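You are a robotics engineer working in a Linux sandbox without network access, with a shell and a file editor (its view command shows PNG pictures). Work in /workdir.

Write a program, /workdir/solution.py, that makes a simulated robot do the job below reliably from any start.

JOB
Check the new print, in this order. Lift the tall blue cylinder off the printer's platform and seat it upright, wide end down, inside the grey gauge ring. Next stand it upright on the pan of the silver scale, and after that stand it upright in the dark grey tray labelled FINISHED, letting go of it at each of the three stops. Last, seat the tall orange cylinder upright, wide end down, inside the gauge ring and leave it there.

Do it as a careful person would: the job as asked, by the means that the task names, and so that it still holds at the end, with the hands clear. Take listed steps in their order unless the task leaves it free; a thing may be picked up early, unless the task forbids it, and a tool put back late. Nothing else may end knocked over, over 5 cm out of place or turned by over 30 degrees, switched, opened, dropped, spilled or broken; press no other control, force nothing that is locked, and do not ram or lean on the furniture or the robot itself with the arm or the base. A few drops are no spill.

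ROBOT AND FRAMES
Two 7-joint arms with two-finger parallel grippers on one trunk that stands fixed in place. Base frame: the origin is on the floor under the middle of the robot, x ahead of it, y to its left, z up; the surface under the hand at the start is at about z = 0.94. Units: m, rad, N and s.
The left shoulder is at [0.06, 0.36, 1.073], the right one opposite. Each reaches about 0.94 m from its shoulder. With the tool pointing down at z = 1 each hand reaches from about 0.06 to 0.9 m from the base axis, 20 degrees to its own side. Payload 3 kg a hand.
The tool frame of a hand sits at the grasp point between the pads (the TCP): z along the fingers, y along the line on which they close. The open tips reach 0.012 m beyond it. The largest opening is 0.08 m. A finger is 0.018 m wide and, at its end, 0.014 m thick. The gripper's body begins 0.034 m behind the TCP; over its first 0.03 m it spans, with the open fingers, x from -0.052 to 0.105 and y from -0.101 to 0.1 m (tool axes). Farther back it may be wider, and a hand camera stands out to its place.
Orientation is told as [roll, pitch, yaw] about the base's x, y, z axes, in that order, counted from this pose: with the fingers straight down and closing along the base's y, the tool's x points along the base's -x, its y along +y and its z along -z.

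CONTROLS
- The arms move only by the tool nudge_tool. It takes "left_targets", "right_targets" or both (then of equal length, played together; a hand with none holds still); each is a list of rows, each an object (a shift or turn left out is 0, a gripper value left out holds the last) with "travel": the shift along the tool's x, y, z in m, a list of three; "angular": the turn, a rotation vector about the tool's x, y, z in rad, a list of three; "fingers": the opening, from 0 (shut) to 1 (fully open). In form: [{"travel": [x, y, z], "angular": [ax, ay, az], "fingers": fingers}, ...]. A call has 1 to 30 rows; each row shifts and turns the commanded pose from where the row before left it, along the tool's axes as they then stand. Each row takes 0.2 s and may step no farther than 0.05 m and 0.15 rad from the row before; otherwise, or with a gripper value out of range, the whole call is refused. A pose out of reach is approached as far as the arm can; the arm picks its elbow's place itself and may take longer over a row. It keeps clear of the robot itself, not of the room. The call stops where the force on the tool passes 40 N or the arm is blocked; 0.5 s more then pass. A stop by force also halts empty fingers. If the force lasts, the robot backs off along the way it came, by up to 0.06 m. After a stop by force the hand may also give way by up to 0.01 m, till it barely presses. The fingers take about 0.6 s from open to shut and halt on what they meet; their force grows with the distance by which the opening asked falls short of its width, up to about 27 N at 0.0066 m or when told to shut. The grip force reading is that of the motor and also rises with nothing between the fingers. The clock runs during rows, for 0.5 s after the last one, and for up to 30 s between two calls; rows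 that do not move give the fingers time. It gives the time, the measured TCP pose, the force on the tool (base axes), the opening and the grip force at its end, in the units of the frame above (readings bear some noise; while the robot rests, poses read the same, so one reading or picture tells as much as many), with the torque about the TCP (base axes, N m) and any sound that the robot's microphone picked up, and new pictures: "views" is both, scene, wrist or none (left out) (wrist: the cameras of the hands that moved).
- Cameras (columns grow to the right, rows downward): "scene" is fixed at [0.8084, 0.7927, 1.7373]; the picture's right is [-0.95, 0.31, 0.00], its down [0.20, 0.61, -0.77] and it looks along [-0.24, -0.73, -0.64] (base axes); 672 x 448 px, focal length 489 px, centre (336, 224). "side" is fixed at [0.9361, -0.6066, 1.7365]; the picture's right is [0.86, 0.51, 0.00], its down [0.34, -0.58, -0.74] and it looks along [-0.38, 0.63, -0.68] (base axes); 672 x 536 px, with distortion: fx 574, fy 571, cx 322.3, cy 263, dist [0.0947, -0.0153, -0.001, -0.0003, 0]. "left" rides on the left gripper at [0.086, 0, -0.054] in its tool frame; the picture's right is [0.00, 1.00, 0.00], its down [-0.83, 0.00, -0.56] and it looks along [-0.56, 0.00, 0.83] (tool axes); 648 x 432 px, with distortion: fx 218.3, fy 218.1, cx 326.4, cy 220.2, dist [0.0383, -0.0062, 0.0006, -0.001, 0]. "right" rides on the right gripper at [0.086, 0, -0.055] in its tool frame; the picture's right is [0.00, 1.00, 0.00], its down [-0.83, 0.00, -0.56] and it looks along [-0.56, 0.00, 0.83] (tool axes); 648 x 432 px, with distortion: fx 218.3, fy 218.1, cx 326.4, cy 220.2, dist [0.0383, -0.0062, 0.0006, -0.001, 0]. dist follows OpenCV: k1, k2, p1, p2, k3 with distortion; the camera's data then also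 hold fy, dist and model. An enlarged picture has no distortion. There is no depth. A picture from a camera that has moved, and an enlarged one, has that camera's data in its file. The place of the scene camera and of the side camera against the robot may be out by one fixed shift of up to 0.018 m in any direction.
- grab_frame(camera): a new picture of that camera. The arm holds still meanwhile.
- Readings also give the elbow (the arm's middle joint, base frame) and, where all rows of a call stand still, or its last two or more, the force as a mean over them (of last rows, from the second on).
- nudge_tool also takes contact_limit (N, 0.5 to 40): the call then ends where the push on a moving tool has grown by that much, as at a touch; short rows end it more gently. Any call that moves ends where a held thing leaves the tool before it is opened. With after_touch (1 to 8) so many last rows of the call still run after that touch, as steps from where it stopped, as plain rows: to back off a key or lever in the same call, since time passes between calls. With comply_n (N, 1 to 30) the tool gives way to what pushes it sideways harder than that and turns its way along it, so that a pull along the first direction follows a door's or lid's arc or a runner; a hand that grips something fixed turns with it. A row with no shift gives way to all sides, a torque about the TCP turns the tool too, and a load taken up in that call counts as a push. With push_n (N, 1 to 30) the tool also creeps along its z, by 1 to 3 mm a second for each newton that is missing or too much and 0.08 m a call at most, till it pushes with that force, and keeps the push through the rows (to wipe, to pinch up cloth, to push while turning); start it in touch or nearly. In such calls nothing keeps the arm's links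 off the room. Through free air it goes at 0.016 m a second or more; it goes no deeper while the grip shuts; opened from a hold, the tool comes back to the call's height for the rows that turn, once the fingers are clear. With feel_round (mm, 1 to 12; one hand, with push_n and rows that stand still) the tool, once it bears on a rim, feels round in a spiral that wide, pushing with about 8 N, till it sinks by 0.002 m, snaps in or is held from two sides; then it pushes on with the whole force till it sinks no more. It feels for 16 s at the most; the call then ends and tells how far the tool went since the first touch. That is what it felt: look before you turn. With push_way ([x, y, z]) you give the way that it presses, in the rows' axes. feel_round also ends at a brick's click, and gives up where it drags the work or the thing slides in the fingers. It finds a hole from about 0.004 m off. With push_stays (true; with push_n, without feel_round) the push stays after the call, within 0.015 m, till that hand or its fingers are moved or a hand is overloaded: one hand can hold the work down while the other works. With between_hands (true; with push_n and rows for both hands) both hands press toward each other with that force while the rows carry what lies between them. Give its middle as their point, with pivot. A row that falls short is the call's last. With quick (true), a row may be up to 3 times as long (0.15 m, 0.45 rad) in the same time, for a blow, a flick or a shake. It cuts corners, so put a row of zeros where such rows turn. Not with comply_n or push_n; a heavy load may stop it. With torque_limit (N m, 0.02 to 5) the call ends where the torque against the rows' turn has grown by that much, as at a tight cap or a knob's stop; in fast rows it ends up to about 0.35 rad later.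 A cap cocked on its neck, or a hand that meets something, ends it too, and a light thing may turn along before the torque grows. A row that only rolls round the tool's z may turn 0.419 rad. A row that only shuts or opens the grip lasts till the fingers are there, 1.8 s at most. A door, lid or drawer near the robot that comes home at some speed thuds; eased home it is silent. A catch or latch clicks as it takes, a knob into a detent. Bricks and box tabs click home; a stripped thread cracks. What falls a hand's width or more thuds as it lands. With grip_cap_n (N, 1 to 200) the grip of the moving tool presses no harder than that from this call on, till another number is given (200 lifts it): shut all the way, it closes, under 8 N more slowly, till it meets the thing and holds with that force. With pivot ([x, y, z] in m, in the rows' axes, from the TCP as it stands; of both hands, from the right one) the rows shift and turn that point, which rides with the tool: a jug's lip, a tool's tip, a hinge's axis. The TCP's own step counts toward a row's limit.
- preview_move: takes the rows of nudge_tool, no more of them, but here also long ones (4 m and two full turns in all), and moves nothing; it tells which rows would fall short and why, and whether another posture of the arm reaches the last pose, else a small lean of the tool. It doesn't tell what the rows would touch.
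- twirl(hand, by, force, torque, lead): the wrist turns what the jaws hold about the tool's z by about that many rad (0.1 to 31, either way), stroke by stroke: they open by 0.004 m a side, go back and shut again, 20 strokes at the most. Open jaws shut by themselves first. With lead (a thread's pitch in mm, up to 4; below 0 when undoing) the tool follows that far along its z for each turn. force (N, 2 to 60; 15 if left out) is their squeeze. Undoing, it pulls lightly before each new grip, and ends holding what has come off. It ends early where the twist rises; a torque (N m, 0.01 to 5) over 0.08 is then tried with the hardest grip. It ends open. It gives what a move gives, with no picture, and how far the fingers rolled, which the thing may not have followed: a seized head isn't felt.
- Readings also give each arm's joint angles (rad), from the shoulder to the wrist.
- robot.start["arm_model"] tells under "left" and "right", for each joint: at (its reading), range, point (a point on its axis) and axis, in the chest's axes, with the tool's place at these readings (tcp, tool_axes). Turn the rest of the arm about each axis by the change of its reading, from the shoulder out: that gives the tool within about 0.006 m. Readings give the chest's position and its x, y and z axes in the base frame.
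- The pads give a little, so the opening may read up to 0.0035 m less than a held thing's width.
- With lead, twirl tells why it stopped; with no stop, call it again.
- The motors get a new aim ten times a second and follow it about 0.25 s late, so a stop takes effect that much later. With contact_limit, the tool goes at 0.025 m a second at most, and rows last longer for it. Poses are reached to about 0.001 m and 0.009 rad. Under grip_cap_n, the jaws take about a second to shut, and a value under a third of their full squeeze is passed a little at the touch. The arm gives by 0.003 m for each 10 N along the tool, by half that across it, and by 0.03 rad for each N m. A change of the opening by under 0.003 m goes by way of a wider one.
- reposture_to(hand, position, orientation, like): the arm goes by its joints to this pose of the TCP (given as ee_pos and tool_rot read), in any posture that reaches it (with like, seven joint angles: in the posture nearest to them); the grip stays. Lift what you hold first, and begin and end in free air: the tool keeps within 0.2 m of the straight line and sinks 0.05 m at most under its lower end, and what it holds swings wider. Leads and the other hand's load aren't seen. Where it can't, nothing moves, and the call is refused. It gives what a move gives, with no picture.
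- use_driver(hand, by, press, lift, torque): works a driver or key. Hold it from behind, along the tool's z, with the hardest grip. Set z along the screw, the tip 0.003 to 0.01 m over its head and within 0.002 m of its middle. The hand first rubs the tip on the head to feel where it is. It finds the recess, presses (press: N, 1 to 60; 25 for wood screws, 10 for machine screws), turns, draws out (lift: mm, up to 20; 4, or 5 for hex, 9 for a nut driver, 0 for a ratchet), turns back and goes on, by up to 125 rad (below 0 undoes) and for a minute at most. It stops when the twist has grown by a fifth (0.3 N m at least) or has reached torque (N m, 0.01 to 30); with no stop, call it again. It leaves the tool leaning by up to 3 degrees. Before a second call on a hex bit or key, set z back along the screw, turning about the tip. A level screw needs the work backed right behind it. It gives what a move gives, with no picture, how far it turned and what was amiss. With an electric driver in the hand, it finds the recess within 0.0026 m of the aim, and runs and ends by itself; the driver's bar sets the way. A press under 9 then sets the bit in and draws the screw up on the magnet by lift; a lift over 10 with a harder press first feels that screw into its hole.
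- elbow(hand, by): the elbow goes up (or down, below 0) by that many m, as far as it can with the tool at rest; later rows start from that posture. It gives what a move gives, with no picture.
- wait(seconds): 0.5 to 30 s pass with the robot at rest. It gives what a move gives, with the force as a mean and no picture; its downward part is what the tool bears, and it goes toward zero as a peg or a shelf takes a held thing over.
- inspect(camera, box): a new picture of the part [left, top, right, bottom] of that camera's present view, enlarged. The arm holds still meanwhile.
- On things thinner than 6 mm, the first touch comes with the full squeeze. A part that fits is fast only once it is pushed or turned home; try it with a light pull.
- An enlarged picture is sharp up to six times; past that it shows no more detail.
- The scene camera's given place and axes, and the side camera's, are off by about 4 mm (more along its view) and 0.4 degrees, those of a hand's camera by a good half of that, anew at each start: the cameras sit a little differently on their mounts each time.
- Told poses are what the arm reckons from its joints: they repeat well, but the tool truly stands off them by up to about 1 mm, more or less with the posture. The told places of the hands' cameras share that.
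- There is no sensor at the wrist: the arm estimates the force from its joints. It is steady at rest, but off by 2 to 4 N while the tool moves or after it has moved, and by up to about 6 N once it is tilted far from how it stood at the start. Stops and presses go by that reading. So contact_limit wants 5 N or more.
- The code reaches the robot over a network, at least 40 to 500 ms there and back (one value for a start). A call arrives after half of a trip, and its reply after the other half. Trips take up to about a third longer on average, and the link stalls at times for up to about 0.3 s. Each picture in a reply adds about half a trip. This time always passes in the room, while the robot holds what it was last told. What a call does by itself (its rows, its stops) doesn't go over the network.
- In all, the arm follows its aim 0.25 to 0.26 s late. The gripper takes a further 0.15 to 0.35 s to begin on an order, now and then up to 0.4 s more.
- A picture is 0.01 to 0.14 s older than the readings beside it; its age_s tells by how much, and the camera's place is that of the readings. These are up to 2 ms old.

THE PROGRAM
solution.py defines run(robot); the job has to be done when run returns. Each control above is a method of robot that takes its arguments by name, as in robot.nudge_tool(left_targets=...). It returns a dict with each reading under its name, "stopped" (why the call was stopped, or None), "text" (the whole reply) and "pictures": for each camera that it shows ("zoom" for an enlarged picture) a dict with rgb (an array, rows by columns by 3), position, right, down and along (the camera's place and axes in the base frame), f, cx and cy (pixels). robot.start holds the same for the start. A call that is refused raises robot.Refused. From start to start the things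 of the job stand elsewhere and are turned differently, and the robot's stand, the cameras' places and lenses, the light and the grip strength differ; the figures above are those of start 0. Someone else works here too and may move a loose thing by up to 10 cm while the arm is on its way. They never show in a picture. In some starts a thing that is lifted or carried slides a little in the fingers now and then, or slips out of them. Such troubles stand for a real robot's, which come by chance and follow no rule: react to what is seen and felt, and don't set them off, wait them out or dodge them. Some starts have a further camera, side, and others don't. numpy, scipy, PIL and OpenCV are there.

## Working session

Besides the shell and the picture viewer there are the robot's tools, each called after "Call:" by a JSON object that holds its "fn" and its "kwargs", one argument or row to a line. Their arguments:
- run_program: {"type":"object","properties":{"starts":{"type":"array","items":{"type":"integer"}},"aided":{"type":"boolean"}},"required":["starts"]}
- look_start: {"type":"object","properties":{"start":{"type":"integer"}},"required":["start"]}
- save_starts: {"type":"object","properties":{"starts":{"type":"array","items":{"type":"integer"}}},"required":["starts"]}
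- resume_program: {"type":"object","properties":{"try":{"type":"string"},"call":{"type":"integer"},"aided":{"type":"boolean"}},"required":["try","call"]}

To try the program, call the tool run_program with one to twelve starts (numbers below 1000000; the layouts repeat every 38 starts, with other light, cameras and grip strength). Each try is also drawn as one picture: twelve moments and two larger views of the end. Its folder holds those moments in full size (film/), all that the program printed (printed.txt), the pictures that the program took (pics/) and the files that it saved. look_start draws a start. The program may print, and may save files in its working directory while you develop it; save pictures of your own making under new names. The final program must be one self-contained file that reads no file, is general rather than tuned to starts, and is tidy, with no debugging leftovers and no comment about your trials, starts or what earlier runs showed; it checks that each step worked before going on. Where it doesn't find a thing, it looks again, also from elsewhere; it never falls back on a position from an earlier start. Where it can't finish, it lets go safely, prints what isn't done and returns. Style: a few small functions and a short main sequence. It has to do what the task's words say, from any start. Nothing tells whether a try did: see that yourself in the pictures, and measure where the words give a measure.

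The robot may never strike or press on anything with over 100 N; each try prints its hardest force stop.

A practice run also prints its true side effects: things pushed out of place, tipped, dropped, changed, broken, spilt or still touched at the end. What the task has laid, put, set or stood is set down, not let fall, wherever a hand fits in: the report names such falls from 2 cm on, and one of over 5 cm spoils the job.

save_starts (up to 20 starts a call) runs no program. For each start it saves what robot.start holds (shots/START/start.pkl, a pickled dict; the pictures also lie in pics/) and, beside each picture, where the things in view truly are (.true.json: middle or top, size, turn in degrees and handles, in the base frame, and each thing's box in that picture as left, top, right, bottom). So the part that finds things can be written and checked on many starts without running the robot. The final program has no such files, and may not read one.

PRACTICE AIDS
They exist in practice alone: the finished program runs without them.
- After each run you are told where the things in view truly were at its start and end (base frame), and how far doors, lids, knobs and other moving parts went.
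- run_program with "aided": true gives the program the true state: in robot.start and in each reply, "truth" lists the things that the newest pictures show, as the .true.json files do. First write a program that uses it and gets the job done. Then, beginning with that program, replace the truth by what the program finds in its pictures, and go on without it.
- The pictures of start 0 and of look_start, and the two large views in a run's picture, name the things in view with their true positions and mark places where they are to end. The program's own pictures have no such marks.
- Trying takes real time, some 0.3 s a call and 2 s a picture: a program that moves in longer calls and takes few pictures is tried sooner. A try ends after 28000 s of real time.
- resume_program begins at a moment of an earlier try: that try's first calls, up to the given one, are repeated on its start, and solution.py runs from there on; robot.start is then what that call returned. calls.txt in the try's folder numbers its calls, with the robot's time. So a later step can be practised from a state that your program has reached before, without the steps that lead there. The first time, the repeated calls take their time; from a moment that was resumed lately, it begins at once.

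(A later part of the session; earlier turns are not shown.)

```bash
cd /workdir; cat > summ.py <<'E'
import json,pickle,glob,os
for s in sorted(int(x) for x in os.listdir('shots')):
    d=pickle.load(open(f'shots/{s}/start.pkl','rb'))
    things={}
    for f in glob.glob(f'shots/{s}/pics/*.true.json'):
        for t in json.load(open(f))['things']:
            p=t.get('centre',t.get('top'))
            things[(t['name'],'c' if 'centre' in t else 't',tuple(p))]=t
    print('==',s,list(d['pictures']),d['left_ee_pos'],d['right_ee_pos'],d['chest position'], 'scene',d['pictures']['scene']['position'], 'side', d['pictures'].get('side',{}).get('position'))
    for k,t in sorted(things.items()):
        if k[0] in('bench scale tare button',): continue
        print('    ',k,t.get('size'),t.get('yaw'),t.get('foot_top_z',''))
E
python3 summ.py
```

```text
== 0 ['scene', 'right', 'left', 'side'] [0.5261, 0.2419, 1.3525] [0.4451, -0.1945, 1.371] [0.0001, 0.0001, 1.0731] scene [0.8084 0.7927 1.7373] side [ 0.9361 -0.6066  1.7365]
     ('bench scale', 'c', (0.53, -0.2, 0.949)) [0.17, 0.22, 0.018] 90.0 [0.94, 0.958]
     ('bench scale pan', 't', (0.512, -0.2, 0.958)) [0.146, 0.14] 90.0 
     ('cylinder', 'c', (0.424, 0.256, 1.009)) [0.063, 0.063, 0.138] 110.0 [0.94, 1.078]
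     ('cylinder', 'c', (0.96, -0.217, 1.113)) [0.063, 0.063, 0.138] 90.0 [1.044, 1.182]
     ('finished tray', 'c', (0.615, 0.298, 0.957)) [0.2, 0.14, 0.035] -113.0 [0.94, 0.975]
     ('finished tray', 't', (0.615, 0.298, 0.944)) [0.184, 0.124] -113.0 
     ('gauge ring', 't', (0.63, -0.03, 0.946)) [0.064, 0.064] 90.0 
== 1 ['scene', 'right', 'left', 'side'] [0.452, 0.1762, 1.3373] [0.504, -0.2772, 1.3357] [0.0001, -0.0, 1.073] scene [0.5735 0.7398 1.7336] side [ 0.708  -0.6628  1.7326]
     ('bench scale', 'c', (0.43, -0.2, 0.949)) [0.17, 0.22, 0.018] 90.0 [0.94, 0.958]
     ('bench scale pan', 't', (0.412, -0.2, 0.958)) [0.146, 0.14] 90.0 
     ('cylinder', 'c', (0.362, 0.288, 1.009)) [0.063, 0.063, 0.138] -69.0 [0.94, 1.078]
     ('cylinder', 'c', (0.86, -0.217, 1.113)) [0.063, 0.063, 0.138] 90.0 [1.044, 1.182]
     ('end of the filament strand', 'c', (0.935, -0.163, 1.38)) [0.003, 0.003, 0.05] 90.0 [1.355, 1.405]
     ('filament feed lever', 'c', (0.935, -0.196, 1.361)) None None 
     ('finished tray', 'c', (0.51, 0.107, 0.957)) [0.2, 0.14, 0.035] -180.0 [0.94, 0.975]
     ('finished tray', 't', (0.51, 0.107, 0.944)) [0.184, 0.124] -180.0 
     ('gauge ring', 'c', (0.53, -0.03, 0.952)) [0.094, 0.094, 0.024] 90.0 [0.94, 0.964]
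     ('gauge ring', 't', (0.53, -0.03, 0.946)) [0.064, 0.064] 90.0 
== 2 ['scene', 'right', 'left', 'side'] [0.4499, 0.18, 1.3548] [0.503, -0.2155, 1.3533] [0.0001, 0.0002, 1.0731] scene [0.1497 0.6573 1.7742] side [0.7761 0.9651 1.9998]
     ('bench scale', 'c', (0.48, -0.15, 0.949)) [0.17, 0.22, 0.018] 90.0 [0.94, 0.958]
     ('bench scale pan', 't', (0.462, -0.15, 0.958)) [0.146, 0.14] 90.0 
     ('cylinder', 'c', (0.281, 0.198, 1.009)) [0.063, 0.063, 0.138] 115.0 [0.94, 1.078]
     ('cylinder', 'c', (0.91, -0.167, 1.113)) [0.063, 0.063, 0.138] 90.0 [1.044, 1.182]
     ('finished tray', 'c', (0.609, 0.179, 0.957)) [0.2, 0.14, 0.035] 164.0 [0.94, 0.975]
     ('finished tray', 't', (0.609, 0.179, 0.944)) [0.184, 0.124] 164.0 
     ('gauge ring', 't', (0.58, 0.02, 0.946)) [0.064, 0.064] 90.0 
== 3 ['scene', 'right', 'left', 'side'] [0.5353, 0.1987, 1.3337] [0.4661, -0.2837, 1.2905] [0.0, -0.0001, 1.0729] scene [ 0.5056 -0.7645  1.676 ] side [0.495  0.6899 1.6765]
     ('bench scale', 'c', (0.43, -0.2, 0.949)) [0.17, 0.22, 0.018] 90.0 [0.94, 0.958]
     ('bench scale pan', 't', (0.412, -0.2, 0.958)) [0.146, 0.14] 90.0 
     ('cube with shifted layers', 'c', (0.681, 0.277, 0.952)) [0.033, 0.027, 0.025] 136.0 [0.94, 0.965]
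     ('cylinder', 'c', (0.357, -0.005, 1.009)) [0.063, 0.063, 0.138] -108.0 [0.94, 1.078]
     ('cylinder', 'c', (0.86, -0.217, 1.113)) [0.063, 0.063, 0.138] 90.0 [1.044, 1.182]
     ('finished tray', 'c', (0.579, 0.143, 0.957)) [0.2, 0.14, 0.035] 177.0 [0.94, 0.975]
     ('finished tray', 't', (0.579, 0.143, 0.944)) [0.184, 0.124] 177.0 
     ('gauge ring', 'c', (0.53, -0.03, 0.952)) [0.094, 0.094, 0.024] 90.0 [0.94, 0.964]
     ('gauge ring', 't', (0.53, -0.03, 0.946)) [0.064, 0.064] 90.0 
     ('glue stick', 'c', (0.79, 0.285, 0.982)) [0.027, 0.027, 0.085] -100.0 [0.94, 1.025]
     ('glue stick cap', 'c', (0.79, 0.285, 1.022)) [0.028, 0.028, 0.028] -100.0 [1.008, 1.036]
== 4 ['scene', 'right', 'left', 'side'] [0.6155, 0.2799, 1.2782] [0.4452, -0.1931, 1.3664] [0.0001, -0.0002, 1.0729] scene [0.9855 0.2996 1.925 ] side [ 0.6097 -0.839   2.1573]
     ('bench scale', 'c', (0.48, -0.2, 0.949)) [0.17, 0.22, 0.018] 90.0 [0.94, 0.958]
     ('bench scale pan', 't', (0.462, -0.2, 0.958)) [0.146, 0.14] 90.0 
     ('bristle brush', 'c', (0.91, 0.16, 0.957)) [0.095, 0.036, 0.034] -170.0 [0.94, 0.974]
     ('cube with shifted layers', 'c', (0.731, 0.277, 0.952)) [0.033, 0.027, 0.025] 136.0 [0.94, 0.965]
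     ('cylinder', 'c', (0.277, 0.117, 1.009)) [0.063, 0.063, 0.138] -105.0 [0.94, 1.078]
     ('cylinder', 'c', (0.91, -0.217, 1.113)) [0.063, 0.063, 0.138] 90.0 [1.044, 1.182]
     ('finished tray', 'c', (0.627, 0.142, 0.957)) [0.2, 0.14, 0.035] -163.0 [0.94, 0.975]
     ('finished tray', 't', (0.627, 0.142, 0.944)) [0.184, 0.124] -163.0 
     ('gauge ring', 't', (0.58, -0.03, 0.946)) [0.064, 0.064] 90.0 
     ('glue stick', 'c', (0.84, 0.285, 0.982)) [0.027, 0.027, 0.085] -100.0 [0.94, 1.025]
     ('glue stick cap', 'c', (0.84, 0.285, 1.022)) [0.028, 0.028, 0.028] -100.0 [1.008, 1.036]
     ('printer print key', 'c', (0.931, 0.014, 1.112)) None None 
     ('sponge', 'c', (0.85, 0.4, 0.956)) None None 
== 5 ['scene', 'right', 'left', 'side'] [0.4527, 0.1735, 1.3569] [0.5811, -0.2885, 1.3244] [0.0, 0.0, 1.0729] scene [0.8243 1.02   1.8099] side [0.119  0.7074 1.6317]
     ('bench scale', 'c', (0.43, -0.15, 0.949)) [0.17, 0.22, 0.018] 90.0 [0.94, 0.958]
     ('bench scale pan', 't', (0.412, -0.15, 0.958)) [0.146, 0.14] 90.0 
     ('cylinder', 'c', (0.27, 0.036, 1.009)) [0.063, 0.063, 0.138] -179.0 [0.94, 1.078]
     ('cylinder', 'c', (0.86, -0.167, 1.113)) [0.063, 0.063, 0.138] 90.0 [1.044, 1.182]
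     ('finished tray', 'c', (0.55, 0.192, 0.957)) [0.2, 0.14, 0.035] -14.0 [0.94, 0.975]
     ('finished tray', 't', (0.55, 0.192, 0.944)) [0.184, 0.124] -14.0 
     ('gauge ring', 'c', (0.53, 0.02, 0.952)) [0.094, 0.094, 0.024] 90.0 [0.94, 0.964]
     ('gauge ring', 't', (0.53, 0.02, 0.946)) [0.064, 0.064] 90.0 
     ('print head', 'c', (0.954, -0.123, 1.289)) None None 
     ('print platform', 'c', (0.86, -0.167, 1.036)) None None 
== 6 ['scene', 'right', 'left', 'side'] [0.4526, 0.1749, 1.293] [0.557, -0.2911, 1.2749] [-0.0002, -0.0001, 1.073] scene [0.0467 0.7881 2.0642] side [0.7512 0.8672 2.0636]
     ('bench scale', 'c', (0.48, -0.2, 0.949)) [0.17, 0.22, 0.018] 90.0 [0.94, 0.958]
     ('bench scale pan', 't', (0.462, -0.2, 0.958)) [0.146, 0.14] 90.0 
     ('cylinder', 'c', (0.294, 0.025, 1.009)) [0.063, 0.063, 0.138] 156.0 [0.94, 1.078]
     ('cylinder', 'c', (0.91, -0.217, 1.113)) [0.063, 0.063, 0.138] 90.0 [1.044, 1.182]
     ('filament feed lever', 'c', (0.985, -0.196, 1.361)) None None 
     ('finished tray', 'c', (0.5, 0.147, 0.957)) [0.2, 0.14, 0.035] 99.0 [0.94, 0.975]
     ('finished tray', 't', (0.5, 0.147, 0.944)) [0.184, 0.124] 99.0 
     ('gauge ring', 'c', (0.58, -0.03, 0.952)) [0.094, 0.094, 0.024] 90.0 [0.94, 0.964]
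     ('gauge ring', 't', (0.58, -0.03, 0.946)) [0.064, 0.064] 90.0 
     ('print platform', 'c', (0.91, -0.217, 1.036)) None None 
== 7 ['scene', 'right', 'left', 'side'] [0.4413, 0.2018, 1.3542] [0.3544, -0.6592, 1.2846] [0.0001, -0.0, 1.0729] scene [ 1.3657 -0.7776  2.122 ] side [0.7824 0.5928 1.8115]
     ('bench scale pan', 't', (0.512, -0.25, 0.958)) [0.146, 0.14] 90.0 
     ('cylinder', 'c', (0.419, 0.237, 1.009)) [0.063, 0.063, 0.138] 40.0 [0.94, 1.078]
     ('cylinder', 'c', (0.96, -0.267, 1.113)) [0.063, 0.063, 0.138] 90.0 [1.044, 1.182]
     ('finished tray', 'c', (0.628, 0.222, 0.957)) [0.2, 0.14, 0.035] 166.0 [0.94, 0.975]
     ('finished tray', 't', (0.628, 0.222, 0.944)) [0.184, 0.124] 166.0 
     ('gauge ring', 't', (0.63, -0.08, 0.946)) [0.064, 0.064] 90.0 
== 8 ['scene', 'right', 'left', 'side'] [0.4717, 0.114, 1.362] [0.4916, -0.3149, 1.291] [0.0001, -0.0001, 1.0729] scene [0.8619 0.5639 1.7672] side [0.6762 1.2075 2.2628]
     ('bench scale', 'c', (0.48, -0.2, 0.949)) [0.17, 0.22, 0.018] 90.0 [0.94, 0.958]
     ('bench scale pan', 't', (0.462, -0.2, 0.958)) [0.146, 0.14] 90.0 
     ('cylinder', 'c', (0.35, 0.0, 1.009)) [0.063, 0.063, 0.138] 75.0 [0.94, 1.078]
     ('cylinder', 'c', (0.91, -0.217, 1.113)) [0.063, 0.063, 0.138] 90.0 [1.044, 1.182]
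     ('finished tray', 'c', (0.563, 0.156, 0.957)) [0.2, 0.14, 0.035] -24.0 [0.94, 0.975]
     ('finished tray', 't', (0.563, 0.156, 0.944)) [0.184, 0.124] -24.0 
     ('gauge ring', 'c', (0.58, -0.03, 0.952)) [0.094, 0.094, 0.024] 90.0 [0.94, 0.964]
     ('gauge ring', 't', (0.58, -0.03, 0.946)) [0.064, 0.064] 90.0 
== 9 ['scene', 'right', 'left', 'side'] [0.4805, 0.2347, 1.297] [0.5298, -0.1865, 1.3099] [0.0001, 0.0001, 1.073] scene [0.8591 0.4822 1.8981] side [ 0.7763 -0.4461  1.8968]
     ('bench scale', 'c', (0.43, -0.2, 0.949)) [0.17, 0.22, 0.018] 90.0 [0.94, 0.958]
     ('bench scale pan', 't', (0.412, -0.2, 0.958)) [0.146, 0.14] 90.0 
     ('cube with shifted layers', 'c', (0.681, 0.277, 0.952)) [0.033, 0.027, 0.025] 136.0 [0.94, 0.965]
     ('cylinder', 'c', (0.374, 0.208, 1.009)) [0.063, 0.063, 0.138] -131.0 [0.94, 1.078]
     ('cylinder', 'c', (0.86, -0.217, 1.113)) [0.063, 0.063, 0.138] 90.0 [1.044, 1.182]
     ('end of the filament strand', 'c', (0.935, -0.163, 1.38)) [0.003, 0.003, 0.05] 90.0 [1.355, 1.405]
     ('filament feed lever', 'c', (0.935, -0.196, 1.361)) None None 
     ('finished tray', 'c', (0.547, 0.264, 0.957)) [0.2, 0.14, 0.035] 101.0 [0.94, 0.975]
     ('finished tray', 't', (0.547, 0.264, 0.944)) [0.184, 0.124] 101.0 
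     ('gauge ring', 'c', (0.53, -0.03, 0.952)) [0.094, 0.094, 0.024] 90.0 [0.94, 0.964]
     ('gauge ring', 't', (0.53, -0.03, 0.946)) [0.064, 0.064] 90.0 
     ('glue stick cap', 'c', (0.79, 0.285, 1.022)) [0.028, 0.028, 0.028] -100.0 [1.008, 1.036]
     ('print head', 'c', (0.954, -0.173, 1.289)) None None 
     ('print platform', 'c', (0.86, -0.217, 1.036)) None None 
     ('printer stop key', 'c', (0.881, -0.038, 1.112)) None None 
== 10 ['scene', 'right', 'left', 'side'] [0.4895, 0.1718, 1.3719] [0.3614, -0.6517, 1.284] [-0.0001, 0.0, 1.0728] scene [0.9449 0.4365 1.857 ] side [ 1.162  -0.6045  1.8571]
     ('bench scale pan', 't', (0.462, -0.2, 0.958)) [0.146, 0.14] 90.0 
     ('cylinder', 'c', (0.379, 0.226, 1.009)) [0.063, 0.063, 0.138] 113.0 [0.94, 1.078]
     ('cylinder', 'c', (0.91, -0.217, 1.113)) [0.063, 0.063, 0.138] 90.0 [1.044, 1.182]
     ('finished tray', 'c', (0.513, 0.166, 0.957)) [0.2, 0.14, 0.035] 94.0 [0.94, 0.975]
     ('finished tray', 't', (0.513, 0.166, 0.944)) [0.184, 0.124] 94.0 
     ('gauge ring', 't', (0.58, -0.03, 0.946)) [0.064, 0.064] 90.0 
== 11 ['scene', 'right', 'left', 'side'] [0.4568, 0.1627, 1.3292] [0.5332, -0.2561, 1.3202] [0.0, 0.0, 1.073] scene [0.1903 0.6998 1.6734] side [0.8899 1.0247 1.8626]
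     ('bench scale', 'c', (0.53, -0.2, 0.949)) [0.17, 0.22, 0.018] 90.0 [0.94, 0.958]
     ('bench scale pan', 't', (0.512, -0.2, 0.958)) [0.146, 0.14] 90.0 
     ('cylinder', 'c', (0.355, 0.093, 1.009)) [0.063, 0.063, 0.138] 150.0 [0.94, 1.078]
     ('cylinder', 'c', (0.96, -0.217, 1.113)) [0.063, 0.063, 0.138] 90.0 [1.044, 1.182]
     ('finished tray', 'c', (0.617, 0.149, 0.957)) [0.2, 0.14, 0.035] -112.0 [0.94, 0.975]
     ('finished tray', 't', (0.617, 0.149, 0.944)) [0.184, 0.124] -112.0 
     ('gauge ring', 'c', (0.63, -0.03, 0.952)) [0.094, 0.094, 0.024] 90.0 [0.94, 0.964]
     ('gauge ring', 't', (0.63, -0.03, 0.946)) [0.064, 0.064] 90.0 
== 12 ['scene', 'right', 'left', 'side'] [0.4498, 0.1814, 1.3632] [0.4593, -0.2341, 1.3454] [0.0001, -0.0, 1.0729] scene [0.5445 0.8777 1.6316] side [ 0.1447 -1.0174  1.8032]
     ('bench scale', 'c', (0.53, -0.2, 0.949)) [0.17, 0.22, 0.018] 90.0 [0.94, 0.958]
     ('bench scale pan', 't', (0.512, -0.2, 0.958)) [0.146, 0.14] 90.0 
     ('cylinder', 'c', (0.379, 0.144, 1.009)) [0.063, 0.063, 0.138] 102.0 [0.94, 1.078]
     ('cylinder', 'c', (0.96, -0.217, 1.113)) [0.063, 0.063, 0.138] 90.0 [1.044, 1.182]
     ('finished tray', 't', (0.625, 0.25, 0.944)) [0.184, 0.124] -64.0 
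     ('gauge ring', 't', (0.63, -0.03, 0.946)) [0.064, 0.064] 90.0 
== 13 ['scene', 'right', 'left', 'side'] [0.438, 0.2086, 1.3568] [0.4771, -0.0887, 1.3055] [-0.0001, -0.0002, 1.073] scene [0.5297 0.8199 1.7862] side [ 0.2325 -0.5641  1.785 ]
     ('bench scale', 'c', (0.48, -0.15, 0.949)) [0.17, 0.22, 0.018] 90.0 [0.94, 0.958]
     ('bench scale pan', 't', (0.462, -0.15, 0.958)) [0.146, 0.14] 90.0 
     ('cylinder', 'c', (0.345, 0.378, 1.009)) [0.063, 0.063, 0.138] 152.0 [0.94, 1.078]
     ('cylinder', 'c', (0.91, -0.167, 1.113)) [0.063, 0.063, 0.138] 90.0 [1.044, 1.182]
     ('finished tray', 'c', (0.562, 0.258, 0.957)) [0.2, 0.14, 0.035] -69.0 [0.94, 0.975]
     ('finished tray', 't', (0.562, 0.258, 0.944)) [0.184, 0.124] -69.0 
     ('gauge ring', 'c', (0.58, 0.02, 0.952)) [0.094, 0.094, 0.024] 90.0 [0.94, 0.964]
     ('gauge ring', 't', (0.58, 0.02, 0.946)) [0.064, 0.064] 90.0 
== 14 ['scene', 'right', 'left', 'side'] [0.4897, 0.2244, 1.3688] [0.5098, -0.1968, 1.3452] [0.0, 0.0001, 1.0728] scene [0.6402 0.7991 1.6512] side [ 0.2745 -0.7769  1.6512]
     ('bench scale', 'c', (0.43, -0.2, 0.949)) [0.17, 0.22, 0.018] 90.0 [0.94, 0.958]
     ('bench scale pan', 't', (0.412, -0.2, 0.958)) [0.146, 0.14] 90.0 
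     ('cylinder', 'c', (0.271, 0.133, 1.009)) [0.063, 0.063, 0.138] 3.0 [0.94, 1.078]
     ('cylinder', 'c', (0.86, -0.217, 1.113)) [0.063, 0.063, 0.138] 90.0 [1.044, 1.182]
     ('end of the filament strand', 'c', (0.935, -0.163, 1.38)) [0.003, 0.003, 0.05] 90.0 [1.355, 1.405]
     ('finished tray', 'c', (0.487, 0.197, 0.957)) [0.2, 0.14, 0.035] -151.0 [0.94, 0.975]
     ('finished tray', 't', (0.487, 0.197, 0.944)) [0.184, 0.124] -151.0 
     ('gauge ring', 'c', (0.53, -0.03, 0.952)) [0.094, 0.094, 0.024] 90.0 [0.94, 0.964]
     ('gauge ring', 't', (0.53, -0.03, 0.946)) [0.064, 0.064] 90.0 
     ('print head', 'c', (0.954, -0.173, 1.289)) None None 
== 15 ['scene', 'right', 'left', 'side'] [0.525, 0.2913, 1.3432] [0.5199, -0.2129, 1.3212] [-0.0001, -0.0003, 1.073] scene [0.8315 0.7181 1.7448] side [0.0754 1.2807 2.2174]
     ('bench scale', 'c', (0.48, -0.15, 0.949)) [0.17, 0.22, 0.018] 90.0 [0.94, 0.958]
     ('bench scale pan', 't', (0.462, -0.15, 0.958)) [0.146, 0.14] 90.0 
     ('cube with shifted layers', 'c', (0.731, 0.327, 0.952)) [0.033, 0.027, 0.025] 136.0 [0.94, 0.965]
     ('cylinder', 'c', (0.378, 0.138, 1.009)) [0.063, 0.063, 0.138] -24.0 [0.94, 1.078]
     ('cylinder', 'c', (0.91, -0.167, 1.113)) [0.063, 0.063, 0.138] 90.0 [1.044, 1.182]
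     ('finished tray', 'c', (0.564, 0.243, 0.957)) [0.2, 0.14, 0.035] 43.0 [0.94, 0.975]
     ('finished tray', 't', (0.564, 0.243, 0.944)) [0.184, 0.124] 43.0 
     ('gauge ring', 'c', (0.58, 0.02, 0.952)) [0.094, 0.094, 0.024] 90.0 [0.94, 0.964]
     ('gauge ring', 't', (0.58, 0.02, 0.946)) [0.064, 0.064] 90.0 
== 16 ['scene', 'right', 'left', 'side'] [0.5727, 0.249, 1.3291] [0.435, -0.2148, 1.3418] [-0.0001, -0.0, 1.073] scene [ 0.8715 -1.0026  1.8957] side [1.0051 0.6109 1.6915]
     ('bench scale', 'c', (0.53, -0.25, 0.949)) [0.17, 0.22, 0.018] 90.0 [0.94, 0.958]
     ('bench scale pan', 't', (0.512, -0.25, 0.958)) [0.146, 0.14] 90.0 
     ('cube with shifted layers', 'c', (0.781, 0.227, 0.952)) [0.033, 0.027, 0.025] 136.0 [0.94, 0.965]
     ('cylinder', 'c', (0.616, 0.258, 1.009)) [0.063, 0.063, 0.138] 3.0 [0.94, 1.078]
     ('cylinder', 'c', (0.96, -0.267, 1.113)) [0.063, 0.063, 0.138] 90.0 [1.044, 1.182]
     ('finished tray', 'c', (0.649, 0.077, 0.957)) [0.2, 0.14, 0.035] -170.0 [0.94, 0.975]
     ('finished tray', 't', (0.649, 0.077, 0.944)) [0.184, 0.124] -170.0 
     ('gauge ring', 't', (0.63, -0.08, 0.946)) [0.064, 0.064] 90.0 
     ('glue stick cap', 'c', (0.89, 0.235, 1.022)) [0.028, 0.028, 0.028] -100.0 [1.008, 1.036]
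== 17 ['scene', 'right', 'left', 'side'] [0.5685, 0.2048, 1.3014] [0.588, -0.2466, 1.2656] [0.0, 0.0, 1.0729] scene [ 0.3491 -0.4908  1.9311] side [0.8682 0.5647 1.8347]
     ('bench scale', 'c', (0.43, -0.2, 0.949)) [0.17, 0.22, 0.018] 90.0 [0.94, 0.958]
     ('bench scale pan', 't', (0.412, -0.2, 0.958)) [0.146, 0.14] 90.0 
     ('cube with shifted layers', 'c', (0.681, 0.277, 0.952)) [0.033, 0.027, 0.025] 136.0 [0.94, 0.965]
     ('cylinder', 'c', (0.314, 0.246, 1.009)) [0.063, 0.063, 0.138] 135.0 [0.94, 1.078]
     ('cylinder', 'c', (0.86, -0.217, 1.113)) [0.063, 0.063, 0.138] 90.0 [1.044, 1.182]
     ('end of the filament strand', 'c', (0.935, -0.163, 1.38)) [0.003, 0.003, 0.05] 90.0 [1.355, 1.405]
     ('filament feed lever', 'c', (0.935, -0.196, 1.361)) None None 
     ('finished tray', 'c', (0.541, 0.235, 0.957)) [0.2, 0.14, 0.035] -67.0 [0.94, 0.975]
     ('finished tray', 't', (0.541, 0.235, 0.944)) [0.184, 0.124] -67.0 
     ('gauge ring', 'c', (0.53, -0.03, 0.952)) [0.094, 0.094, 0.024] 90.0 [0.94, 0.964]
     ('gauge ring', 't', (0.53, -0.03, 0.946)) [0.064, 0.064] 90.0 
     ('glue stick cap', 'c', (0.79, 0.285, 1.022)) [0.028, 0.028, 0.028] -100.0 [1.008, 1.036]
     ('print head', 'c', (0.954, -0.173, 1.289)) None None 
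     ('print platform', 'c', (0.86, -0.217, 1.036)) None None 
     ('upright cable chain', 'c', (0.929, -0.094, 1.155)) None None 
== 18 ['scene', 'right', 'left', 'side'] [0.4627, 0.1454, 1.3131] [0.4414, -0.2017, 1.351] [0.0001, -0.0001, 1.0729] scene [0.7801 0.8076 1.6882] side [ 0.6567 -0.7923  1.6876]
     ('bench scale', 'c', (0.53, -0.25, 0.949)) [0.17, 0.22, 0.018] 90.0 [0.94, 0.958]
     ('bench scale pan', 't', (0.512, -0.25, 0.958)) [0.146, 0.14] 90.0 
     ('cylinder', 'c', (0.375, 0.125, 1.009)) [0.063, 0.063, 0.138] 2.0 [0.94, 1.078]
     ('cylinder', 'c', (0.96, -0.267, 1.113)) [0.063, 0.063, 0.138] 90.0 [1.044, 1.182]
     ('finished tray', 'c', (0.56, 0.266, 0.957)) [0.2, 0.14, 0.035] -95.0 [0.94, 0.975]
     ('finished tray', 't', (0.56, 0.266, 0.944)) [0.184, 0.124] -95.0 
     ('gauge ring', 't', (0.63, -0.08, 0.946)) [0.064, 0.064] 90.0 
== 19 ['scene', 'right', 'left', 'side'] [0.5434, 0.224, 1.2883] [0.5441, -0.3007, 1.3024] [0.0, -0.0, 1.073] scene [ 1.0257 -1.031   1.7999] side [0.9559 1.0086 1.8001]
     ('bench scale', 'c', (0.53, -0.2, 0.949)) [0.17, 0.22, 0.018] 90.0 [0.94, 0.958]
     ('bench scale pan', 't', (0.512, -0.2, 0.958)) [0.146, 0.14] 90.0 
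     ('cube with shifted layers', 'c', (0.781, 0.277, 0.952)) [0.033, 0.027, 0.025] 136.0 [0.94, 0.965]
     ('cylinder', 'c', (0.395, 0.211, 1.009)) [0.063, 0.063, 0.138] -167.0 [0.94, 1.078]
     ('cylinder', 'c', (0.96, -0.217, 1.113)) [0.063, 0.063, 0.138] 90.0 [1.044, 1.182]
     ('finished tray', 'c', (0.647, 0.132, 0.957)) [0.2, 0.14, 0.035] 178.0 [0.94, 0.975]
     ('finished tray', 't', (0.647, 0.132, 0.944)) [0.184, 0.124] 178.0 
     ('gauge ring', 'c', (0.63, -0.03, 0.952)) [0.094, 0.094, 0.024] 90.0 [0.94, 0.964]
     ('gauge ring', 't', (0.63, -0.03, 0.946)) [0.064, 0.064] 90.0 
     ('glue stick cap', 'c', (0.89, 0.285, 1.022)) [0.028, 0.028, 0.028] -100.0 [1.008, 1.036]
== 20 ['scene', 'right', 'left', 'side'] [0.5306, 0.1804, 1.286] [0.5066, -0.242, 1.329] [-0.0001, 0.0, 1.0731] scene [ 0.359  -0.7737  1.6482] side [0.6683 0.8152 1.6488]
     ('bench scale', 'c', (0.48, -0.2, 0.949)) [0.17, 0.22, 0.018] 90.0 [0.94, 0.958]
     ('bench scale pan', 't', (0.462, -0.2, 0.958)) [0.146, 0.14] 90.0 
     ('cube with shifted layers', 'c', (0.731, 0.277, 0.952)) [0.033, 0.027, 0.025] 136.0 [0.94, 0.965]
     ('cylinder', 'c', (0.334, 0.017, 1.009)) [0.063, 0.063, 0.138] -166.0 [0.94, 1.078]
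     ('cylinder', 'c', (0.91, -0.217, 1.113)) [0.063, 0.063, 0.138] 90.0 [1.044, 1.182]
     ('finished tray', 'c', (0.559, 0.208, 0.957)) [0.2, 0.14, 0.035] -108.0 [0.94, 0.975]
     ('finished tray', 't', (0.559, 0.208, 0.944)) [0.184, 0.124] -108.0 
     ('gauge ring', 'c', (0.58, -0.03, 0.952)) [0.094, 0.094, 0.024] 90.0 [0.94, 0.964]
     ('gauge ring', 't', (0.58, -0.03, 0.946)) [0.064, 0.064] 90.0 
     ('glue stick', 'c', (0.84, 0.285, 0.982)) [0.027, 0.027, 0.085] -100.0 [0.94, 1.025]
     ('glue stick cap', 'c', (0.84, 0.285, 1.022)) [0.028, 0.028, 0.028] -100.0 [1.008, 1.036]
== 21 ['scene', 'right', 'left', 'side'] [0.4479, 0.187, 1.3515] [0.5747, -0.304, 1.3332] [-0.0001, -0.0, 1.0729] scene [1.064  0.6876 1.6471] side [0.4757 0.8221 1.6466]
     ('bench scale', 'c', (0.53, -0.2, 0.949)) [0.17, 0.22, 0.018] 90.0 [0.94, 0.958]
     ('bench scale pan', 't', (0.512, -0.2, 0.958)) [0.146, 0.14] 90.0 
     ('cylinder', 'c', (0.475, -0.052, 1.009)) [0.063, 0.063, 0.138] 175.0 [0.94, 1.078]
     ('cylinder', 'c', (0.96, -0.217, 1.113)) [0.063, 0.063, 0.138] 90.0 [1.044, 1.182]
     ('finished tray', 'c', (0.614, 0.288, 0.957)) [0.2, 0.14, 0.035] 117.0 [0.94, 0.975]
     ('finished tray', 't', (0.614, 0.288, 0.944)) [0.184, 0.124] 117.0 
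     ('gauge ring', 't', (0.63, -0.03, 0.946)) [0.064, 0.064] 90.0 
== 22 ['scene', 'right', 'left', 'side'] [0.5987, 0.2316, 1.2954] [0.506, -0.2504, 1.2684] [0.0, 0.0001, 1.0732] scene [0.915  0.6622 1.734 ] side [ 0.853  -0.6874  1.7336]
     ('bench scale', 'c', (0.53, -0.25, 0.949)) [0.17, 0.22, 0.018] 90.0 [0.94, 0.958]
     ('bench scale pan', 't', (0.512, -0.25, 0.958)) [0.146, 0.14] 90.0 
     ('cube with shifted layers', 'c', (0.781, 0.227, 0.952)) [0.033, 0.027, 0.025] 136.0 [0.94, 0.965]
     ('cylinder', 'c', (0.468, 0.283, 1.009)) [0.063, 0.063, 0.138] -19.0 [0.94, 1.078]
     ('cylinder', 'c', (0.96, -0.267, 1.113)) [0.063, 0.063, 0.138] 90.0 [1.044, 1.182]
     ('finished tray', 'c', (0.624, 0.182, 0.957)) [0.2, 0.14, 0.035] -99.0 [0.94, 0.975]
     ('finished tray', 't', (0.624, 0.182, 0.944)) [0.184, 0.124] -99.0 
     ('gauge ring', 'c', (0.63, -0.08, 0.952)) [0.094, 0.094, 0.024] 90.0 [0.94, 0.964]
     ('gauge ring', 't', (0.63, -0.08, 0.946)) [0.064, 0.064] 90.0 
     ('glue stick', 'c', (0.89, 0.235, 0.982)) [0.027, 0.027, 0.085] -100.0 [0.94, 1.025]
     ('glue stick cap', 'c', (0.89, 0.235, 1.022)) [0.028, 0.028, 0.028] -100.0 [1.008, 1.036]
== 23 ['scene', 'right', 'left', 'side'] [0.4978, 0.1353, 1.28] [0.529, -0.3125, 1.3566] [-0.0002, -0.0, 1.0729] scene [ 0.4184 -0.6758  1.7756] side [0.3575 0.6547 1.7773]
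     ('bench scale', 'c', (0.43, -0.25, 0.949)) [0.17, 0.22, 0.018] 90.0 [0.94, 0.958]
     ('bench scale pan', 't', (0.412, -0.25, 0.958)) [0.146, 0.14] 90.0 
     ('cube with shifted layers', 'c', (0.681, 0.227, 0.952)) [0.033, 0.027, 0.025] 136.0 [0.94, 0.965]
     ('cylinder', 'c', (0.396, 0.023, 1.009)) [0.063, 0.063, 0.138] -100.0 [0.94, 1.078]
     ('cylinder', 'c', (0.86, -0.267, 1.113)) [0.063, 0.063, 0.138] 90.0 [1.044, 1.182]
     ('end of the filament strand', 'c', (0.935, -0.213, 1.38)) [0.003, 0.003, 0.05] 90.0 [1.355, 1.405]
     ('filament feed lever', 'c', (0.935, -0.246, 1.361)) None None 
     ('finished tray', 'c', (0.503, 0.225, 0.957)) [0.2, 0.14, 0.035] -21.0 [0.94, 0.975]
     ('finished tray', 't', (0.503, 0.225, 0.944)) [0.184, 0.124] -21.0 
     ('gauge ring', 'c', (0.53, -0.08, 0.952)) [0.094, 0.094, 0.024] 90.0 [0.94, 0.964]
     ('gauge ring', 't', (0.53, -0.08, 0.946)) [0.064, 0.064] 90.0 
     ('glue stick', 'c', (0.79, 0.235, 0.982)) [0.027, 0.027, 0.085] -100.0 [0.94, 1.025]
     ('glue stick cap', 'c', (0.79, 0.235, 1.022)) [0.028, 0.028, 0.028] -100.0 [1.008, 1.036]
     ('print head', 'c', (0.954, -0.223, 1.289)) None None 
== 24 ['scene', 'right', 'left', 'side'] [0.4598, 0.1546, 1.3607] [0.5743, -0.2396, 1.3066] [0.0, 0.0001, 1.073] scene [0.9315 1.0484 1.7577] side [ 0.436  -0.7676  1.5917]
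     ('bench scale', 'c', (0.38, -0.2, 0.949)) [0.17, 0.22, 0.018] 90.0 [0.94, 0.958]
     ('bench scale pan', 't', (0.362, -0.2, 0.958)) [0.146, 0.14] 90.0 
     ('cylinder', 'c', (0.341, 0.23, 1.009)) [0.063, 0.063, 0.138] -21.0 [0.94, 1.078]
     ('cylinder', 'c', (0.81, -0.217, 1.113)) [0.063, 0.063, 0.138] 90.0 [1.044, 1.182]
     ('end of the filament strand', 'c', (0.885, -0.163, 1.38)) [0.003, 0.003, 0.05] 90.0 [1.355, 1.405]
     ('finished tray', 't', (0.503, 0.249, 0.944)) [0.184, 0.124] 84.0 
     ('gauge ring', 't', (0.48, -0.03, 0.946)) [0.064, 0.064] 90.0 
     ('print head', 'c', (0.904, -0.173, 1.289)) None None 
     ('print platform', 'c', (0.81, -0.218, 1.036)) None None 
     ('printer gantry', 'c', (0.959, -0.206, 1.282)) None None 
     ('printer heat key', 'c', (0.831, -0.043, 1.078)) None None 
     ('printer park key', 'c', (0.831, -0.012, 1.078)) None None 
     ('printer print key', 'c', (0.831, 0.014, 1.112)) None None 
     ('printer stop key', 'c', (0.831, -0.038, 1.112)) None None 
     ('upright cable chain', 'c', (0.879, -0.094, 1.155)) None None 
== 25 ['scene', 'right', 'left', 'side'] [0.532, 0.1927, 1.2703] [0.5049, -0.2129, 1.3008] [-0.0002, -0.0, 1.073] scene [ 0.8193 -1.0148  1.9447] side [0.8533 0.7364 1.7405]
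     ('bench scale', 'c', (0.48, -0.25, 0.949)) [0.17, 0.22, 0.018] 90.0 [0.94, 0.958]
     ('bench scale pan', 't', (0.462, -0.25, 0.958)) [0.146, 0.14] 90.0 
     ('cube with shifted layers', 'c', (0.731, 0.227, 0.952)) [0.033, 0.027, 0.025] 136.0 [0.94, 0.965]
     ('cylinder', 'c', (0.278, 0.104, 1.009)) [0.063, 0.063, 0.138] 89.0 [0.94, 1.078]
     ('cylinder', 'c', (0.91, -0.267, 1.113)) [0.063, 0.063, 0.138] 90.0 [1.044, 1.182]
     ('finished tray', 'c', (0.564, 0.255, 0.957)) [0.2, 0.14, 0.035] -61.0 [0.94, 0.975]
     ('finished tray', 't', (0.564, 0.255, 0.944)) [0.184, 0.124] -61.0 
     ('gauge ring', 'c', (0.58, -0.08, 0.952)) [0.094, 0.094, 0.024] 90.0 [0.94, 0.964]
     ('gauge ring', 't', (0.58, -0.08, 0.946)) [0.064, 0.064] 90.0 
     ('glue stick', 'c', (0.84, 0.235, 0.982)) [0.027, 0.027, 0.085] -100.0 [0.94, 1.025]
     ('glue stick cap', 'c', (0.84, 0.235, 1.022)) [0.028, 0.028, 0.028] -100.0 [1.008, 1.036]
== 26 ['scene', 'right', 'left', 'side'] [0.5586, 0.2702, 1.3152] [0.4931, -0.2531, 1.3587] [0.0, 0.0002, 1.0729] scene [0.8869 0.9509 2.0065] side [ 0.2154 -0.6148  1.7784]
     ('bench scale', 'c', (0.48, -0.15, 0.949)) [0.17, 0.22, 0.018] 90.0 [0.94, 0.958]
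     ('bench scale pan', 't', (0.462, -0.15, 0.958)) [0.146, 0.14] 90.0 
     ('cube with shifted layers', 'c', (0.731, 0.327, 0.952)) [0.033, 0.027, 0.025] 136.0 [0.94, 0.965]
     ('cylinder', 'c', (0.302, -0.008, 1.009)) [0.063, 0.063, 0.138] 118.0 [0.94, 1.078]
     ('cylinder', 'c', (0.91, -0.167, 1.113)) [0.063, 0.063, 0.138] 90.0 [1.044, 1.182]
     ('finished tray', 'c', (0.57, 0.269, 0.957)) [0.2, 0.14, 0.035] 11.0 [0.94, 0.975]
     ('finished tray', 't', (0.57, 0.269, 0.944)) [0.184, 0.124] 11.0 
     ('gauge ring', 'c', (0.58, 0.02, 0.952)) [0.094, 0.094, 0.024] 90.0 [0.94, 0.964]
     ('gauge ring', 't', (0.58, 0.02, 0.946)) [0.064, 0.064] 90.0 
     ('glue stick', 'c', (0.84, 0.335, 0.982)) [0.027, 0.027, 0.085] -100.0 [0.94, 1.025]
     ('glue stick cap', 'c', (0.84, 0.335, 1.022)) [0.028, 0.028, 0.028] -100.0 [1.008, 1.036]
== 27 ['scene', 'right', 'left', 'side'] [0.5117, 0.1592, 1.3351] [0.5044, -0.2419, 1.3487] [-0.0001, -0.0001, 1.073] scene [ 0.435  -0.8142  1.6318] side [0.9443 0.654  1.6331]
     ('bench scale', 'c', (0.48, -0.25, 0.949)) [0.17, 0.22, 0.018] 90.0 [0.94, 0.958]
     ('bench scale pan', 't', (0.462, -0.25, 0.958)) [0.146, 0.14] 90.0 
     ('cube with shifted layers', 'c', (0.731, 0.227, 0.952)) [0.033, 0.027, 0.025] 136.0 [0.94, 0.965]
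     ('cylinder', 'c', (0.394, 0.225, 1.009)) [0.063, 0.063, 0.138] -72.0 [0.94, 1.078]
     ('cylinder', 'c', (0.91, -0.267, 1.113)) [0.063, 0.063, 0.138] 90.0 [1.044, 1.182]
     ('finished tray', 'c', (0.577, 0.124, 0.957)) [0.2, 0.14, 0.035] -2.0 [0.94, 0.975]
     ('finished tray', 't', (0.577, 0.124, 0.944)) [0.184, 0.124] -2.0 
     ('gauge ring', 'c', (0.58, -0.08, 0.952)) [0.094, 0.094, 0.024] 90.0 [0.94, 0.964]
     ('gauge ring', 't', (0.58, -0.08, 0.946)) [0.064, 0.064] 90.0 
```

```bash
cd /workdir; mkdir -p mine; cat > mont.py <<'E'
import sys,cv2,numpy as np,os
def mont(files,out,cols=3,w=660):
    ims=[]
    for f in files:
        im=cv2.imread(f) if os.path.exists(f) else np.zeros((448,672,3),np.uint8)
        im=cv2.resize(im,(w,int(im.shape[0]*w/im.shape[1])),interpolation=cv2.INTER_AREA)
        cv2.putText(im,f[-40:],(4,14),0,0.45,(0,255,255),1)
        ims.append(im)
    h=max(i.shape[0] for i in ims)
    ims=[np.pad(i,((0,h-i.shape[0]),(0,0),(0,0))) for i in ims]
    while len(ims)%cols: ims.append(np.zeros_like(ims[0]))
    cv2.imwrite(out,np.vstack([np.hstack(ims[i:i+cols]) for i in range(0,len(ims),cols)]))
if __name__=='__main__':
    mont(sys.argv[4:],sys.argv[1],int(sys.argv[2]),int(sys.argv[3]))
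E
python3 mont.py mine/sceneA.png 3 660 $(for i in 0 1 2 3 4 5 6 7 8; do echo shots/$i/pics/000_scene.png; done)
python3 mont.py mine/rightA.png 3 648 $(for i in 0 1 2 3 4 5 6 7 8; do echo shots/$i/pics/000_right.png; done)
```

```text
(no output)
```

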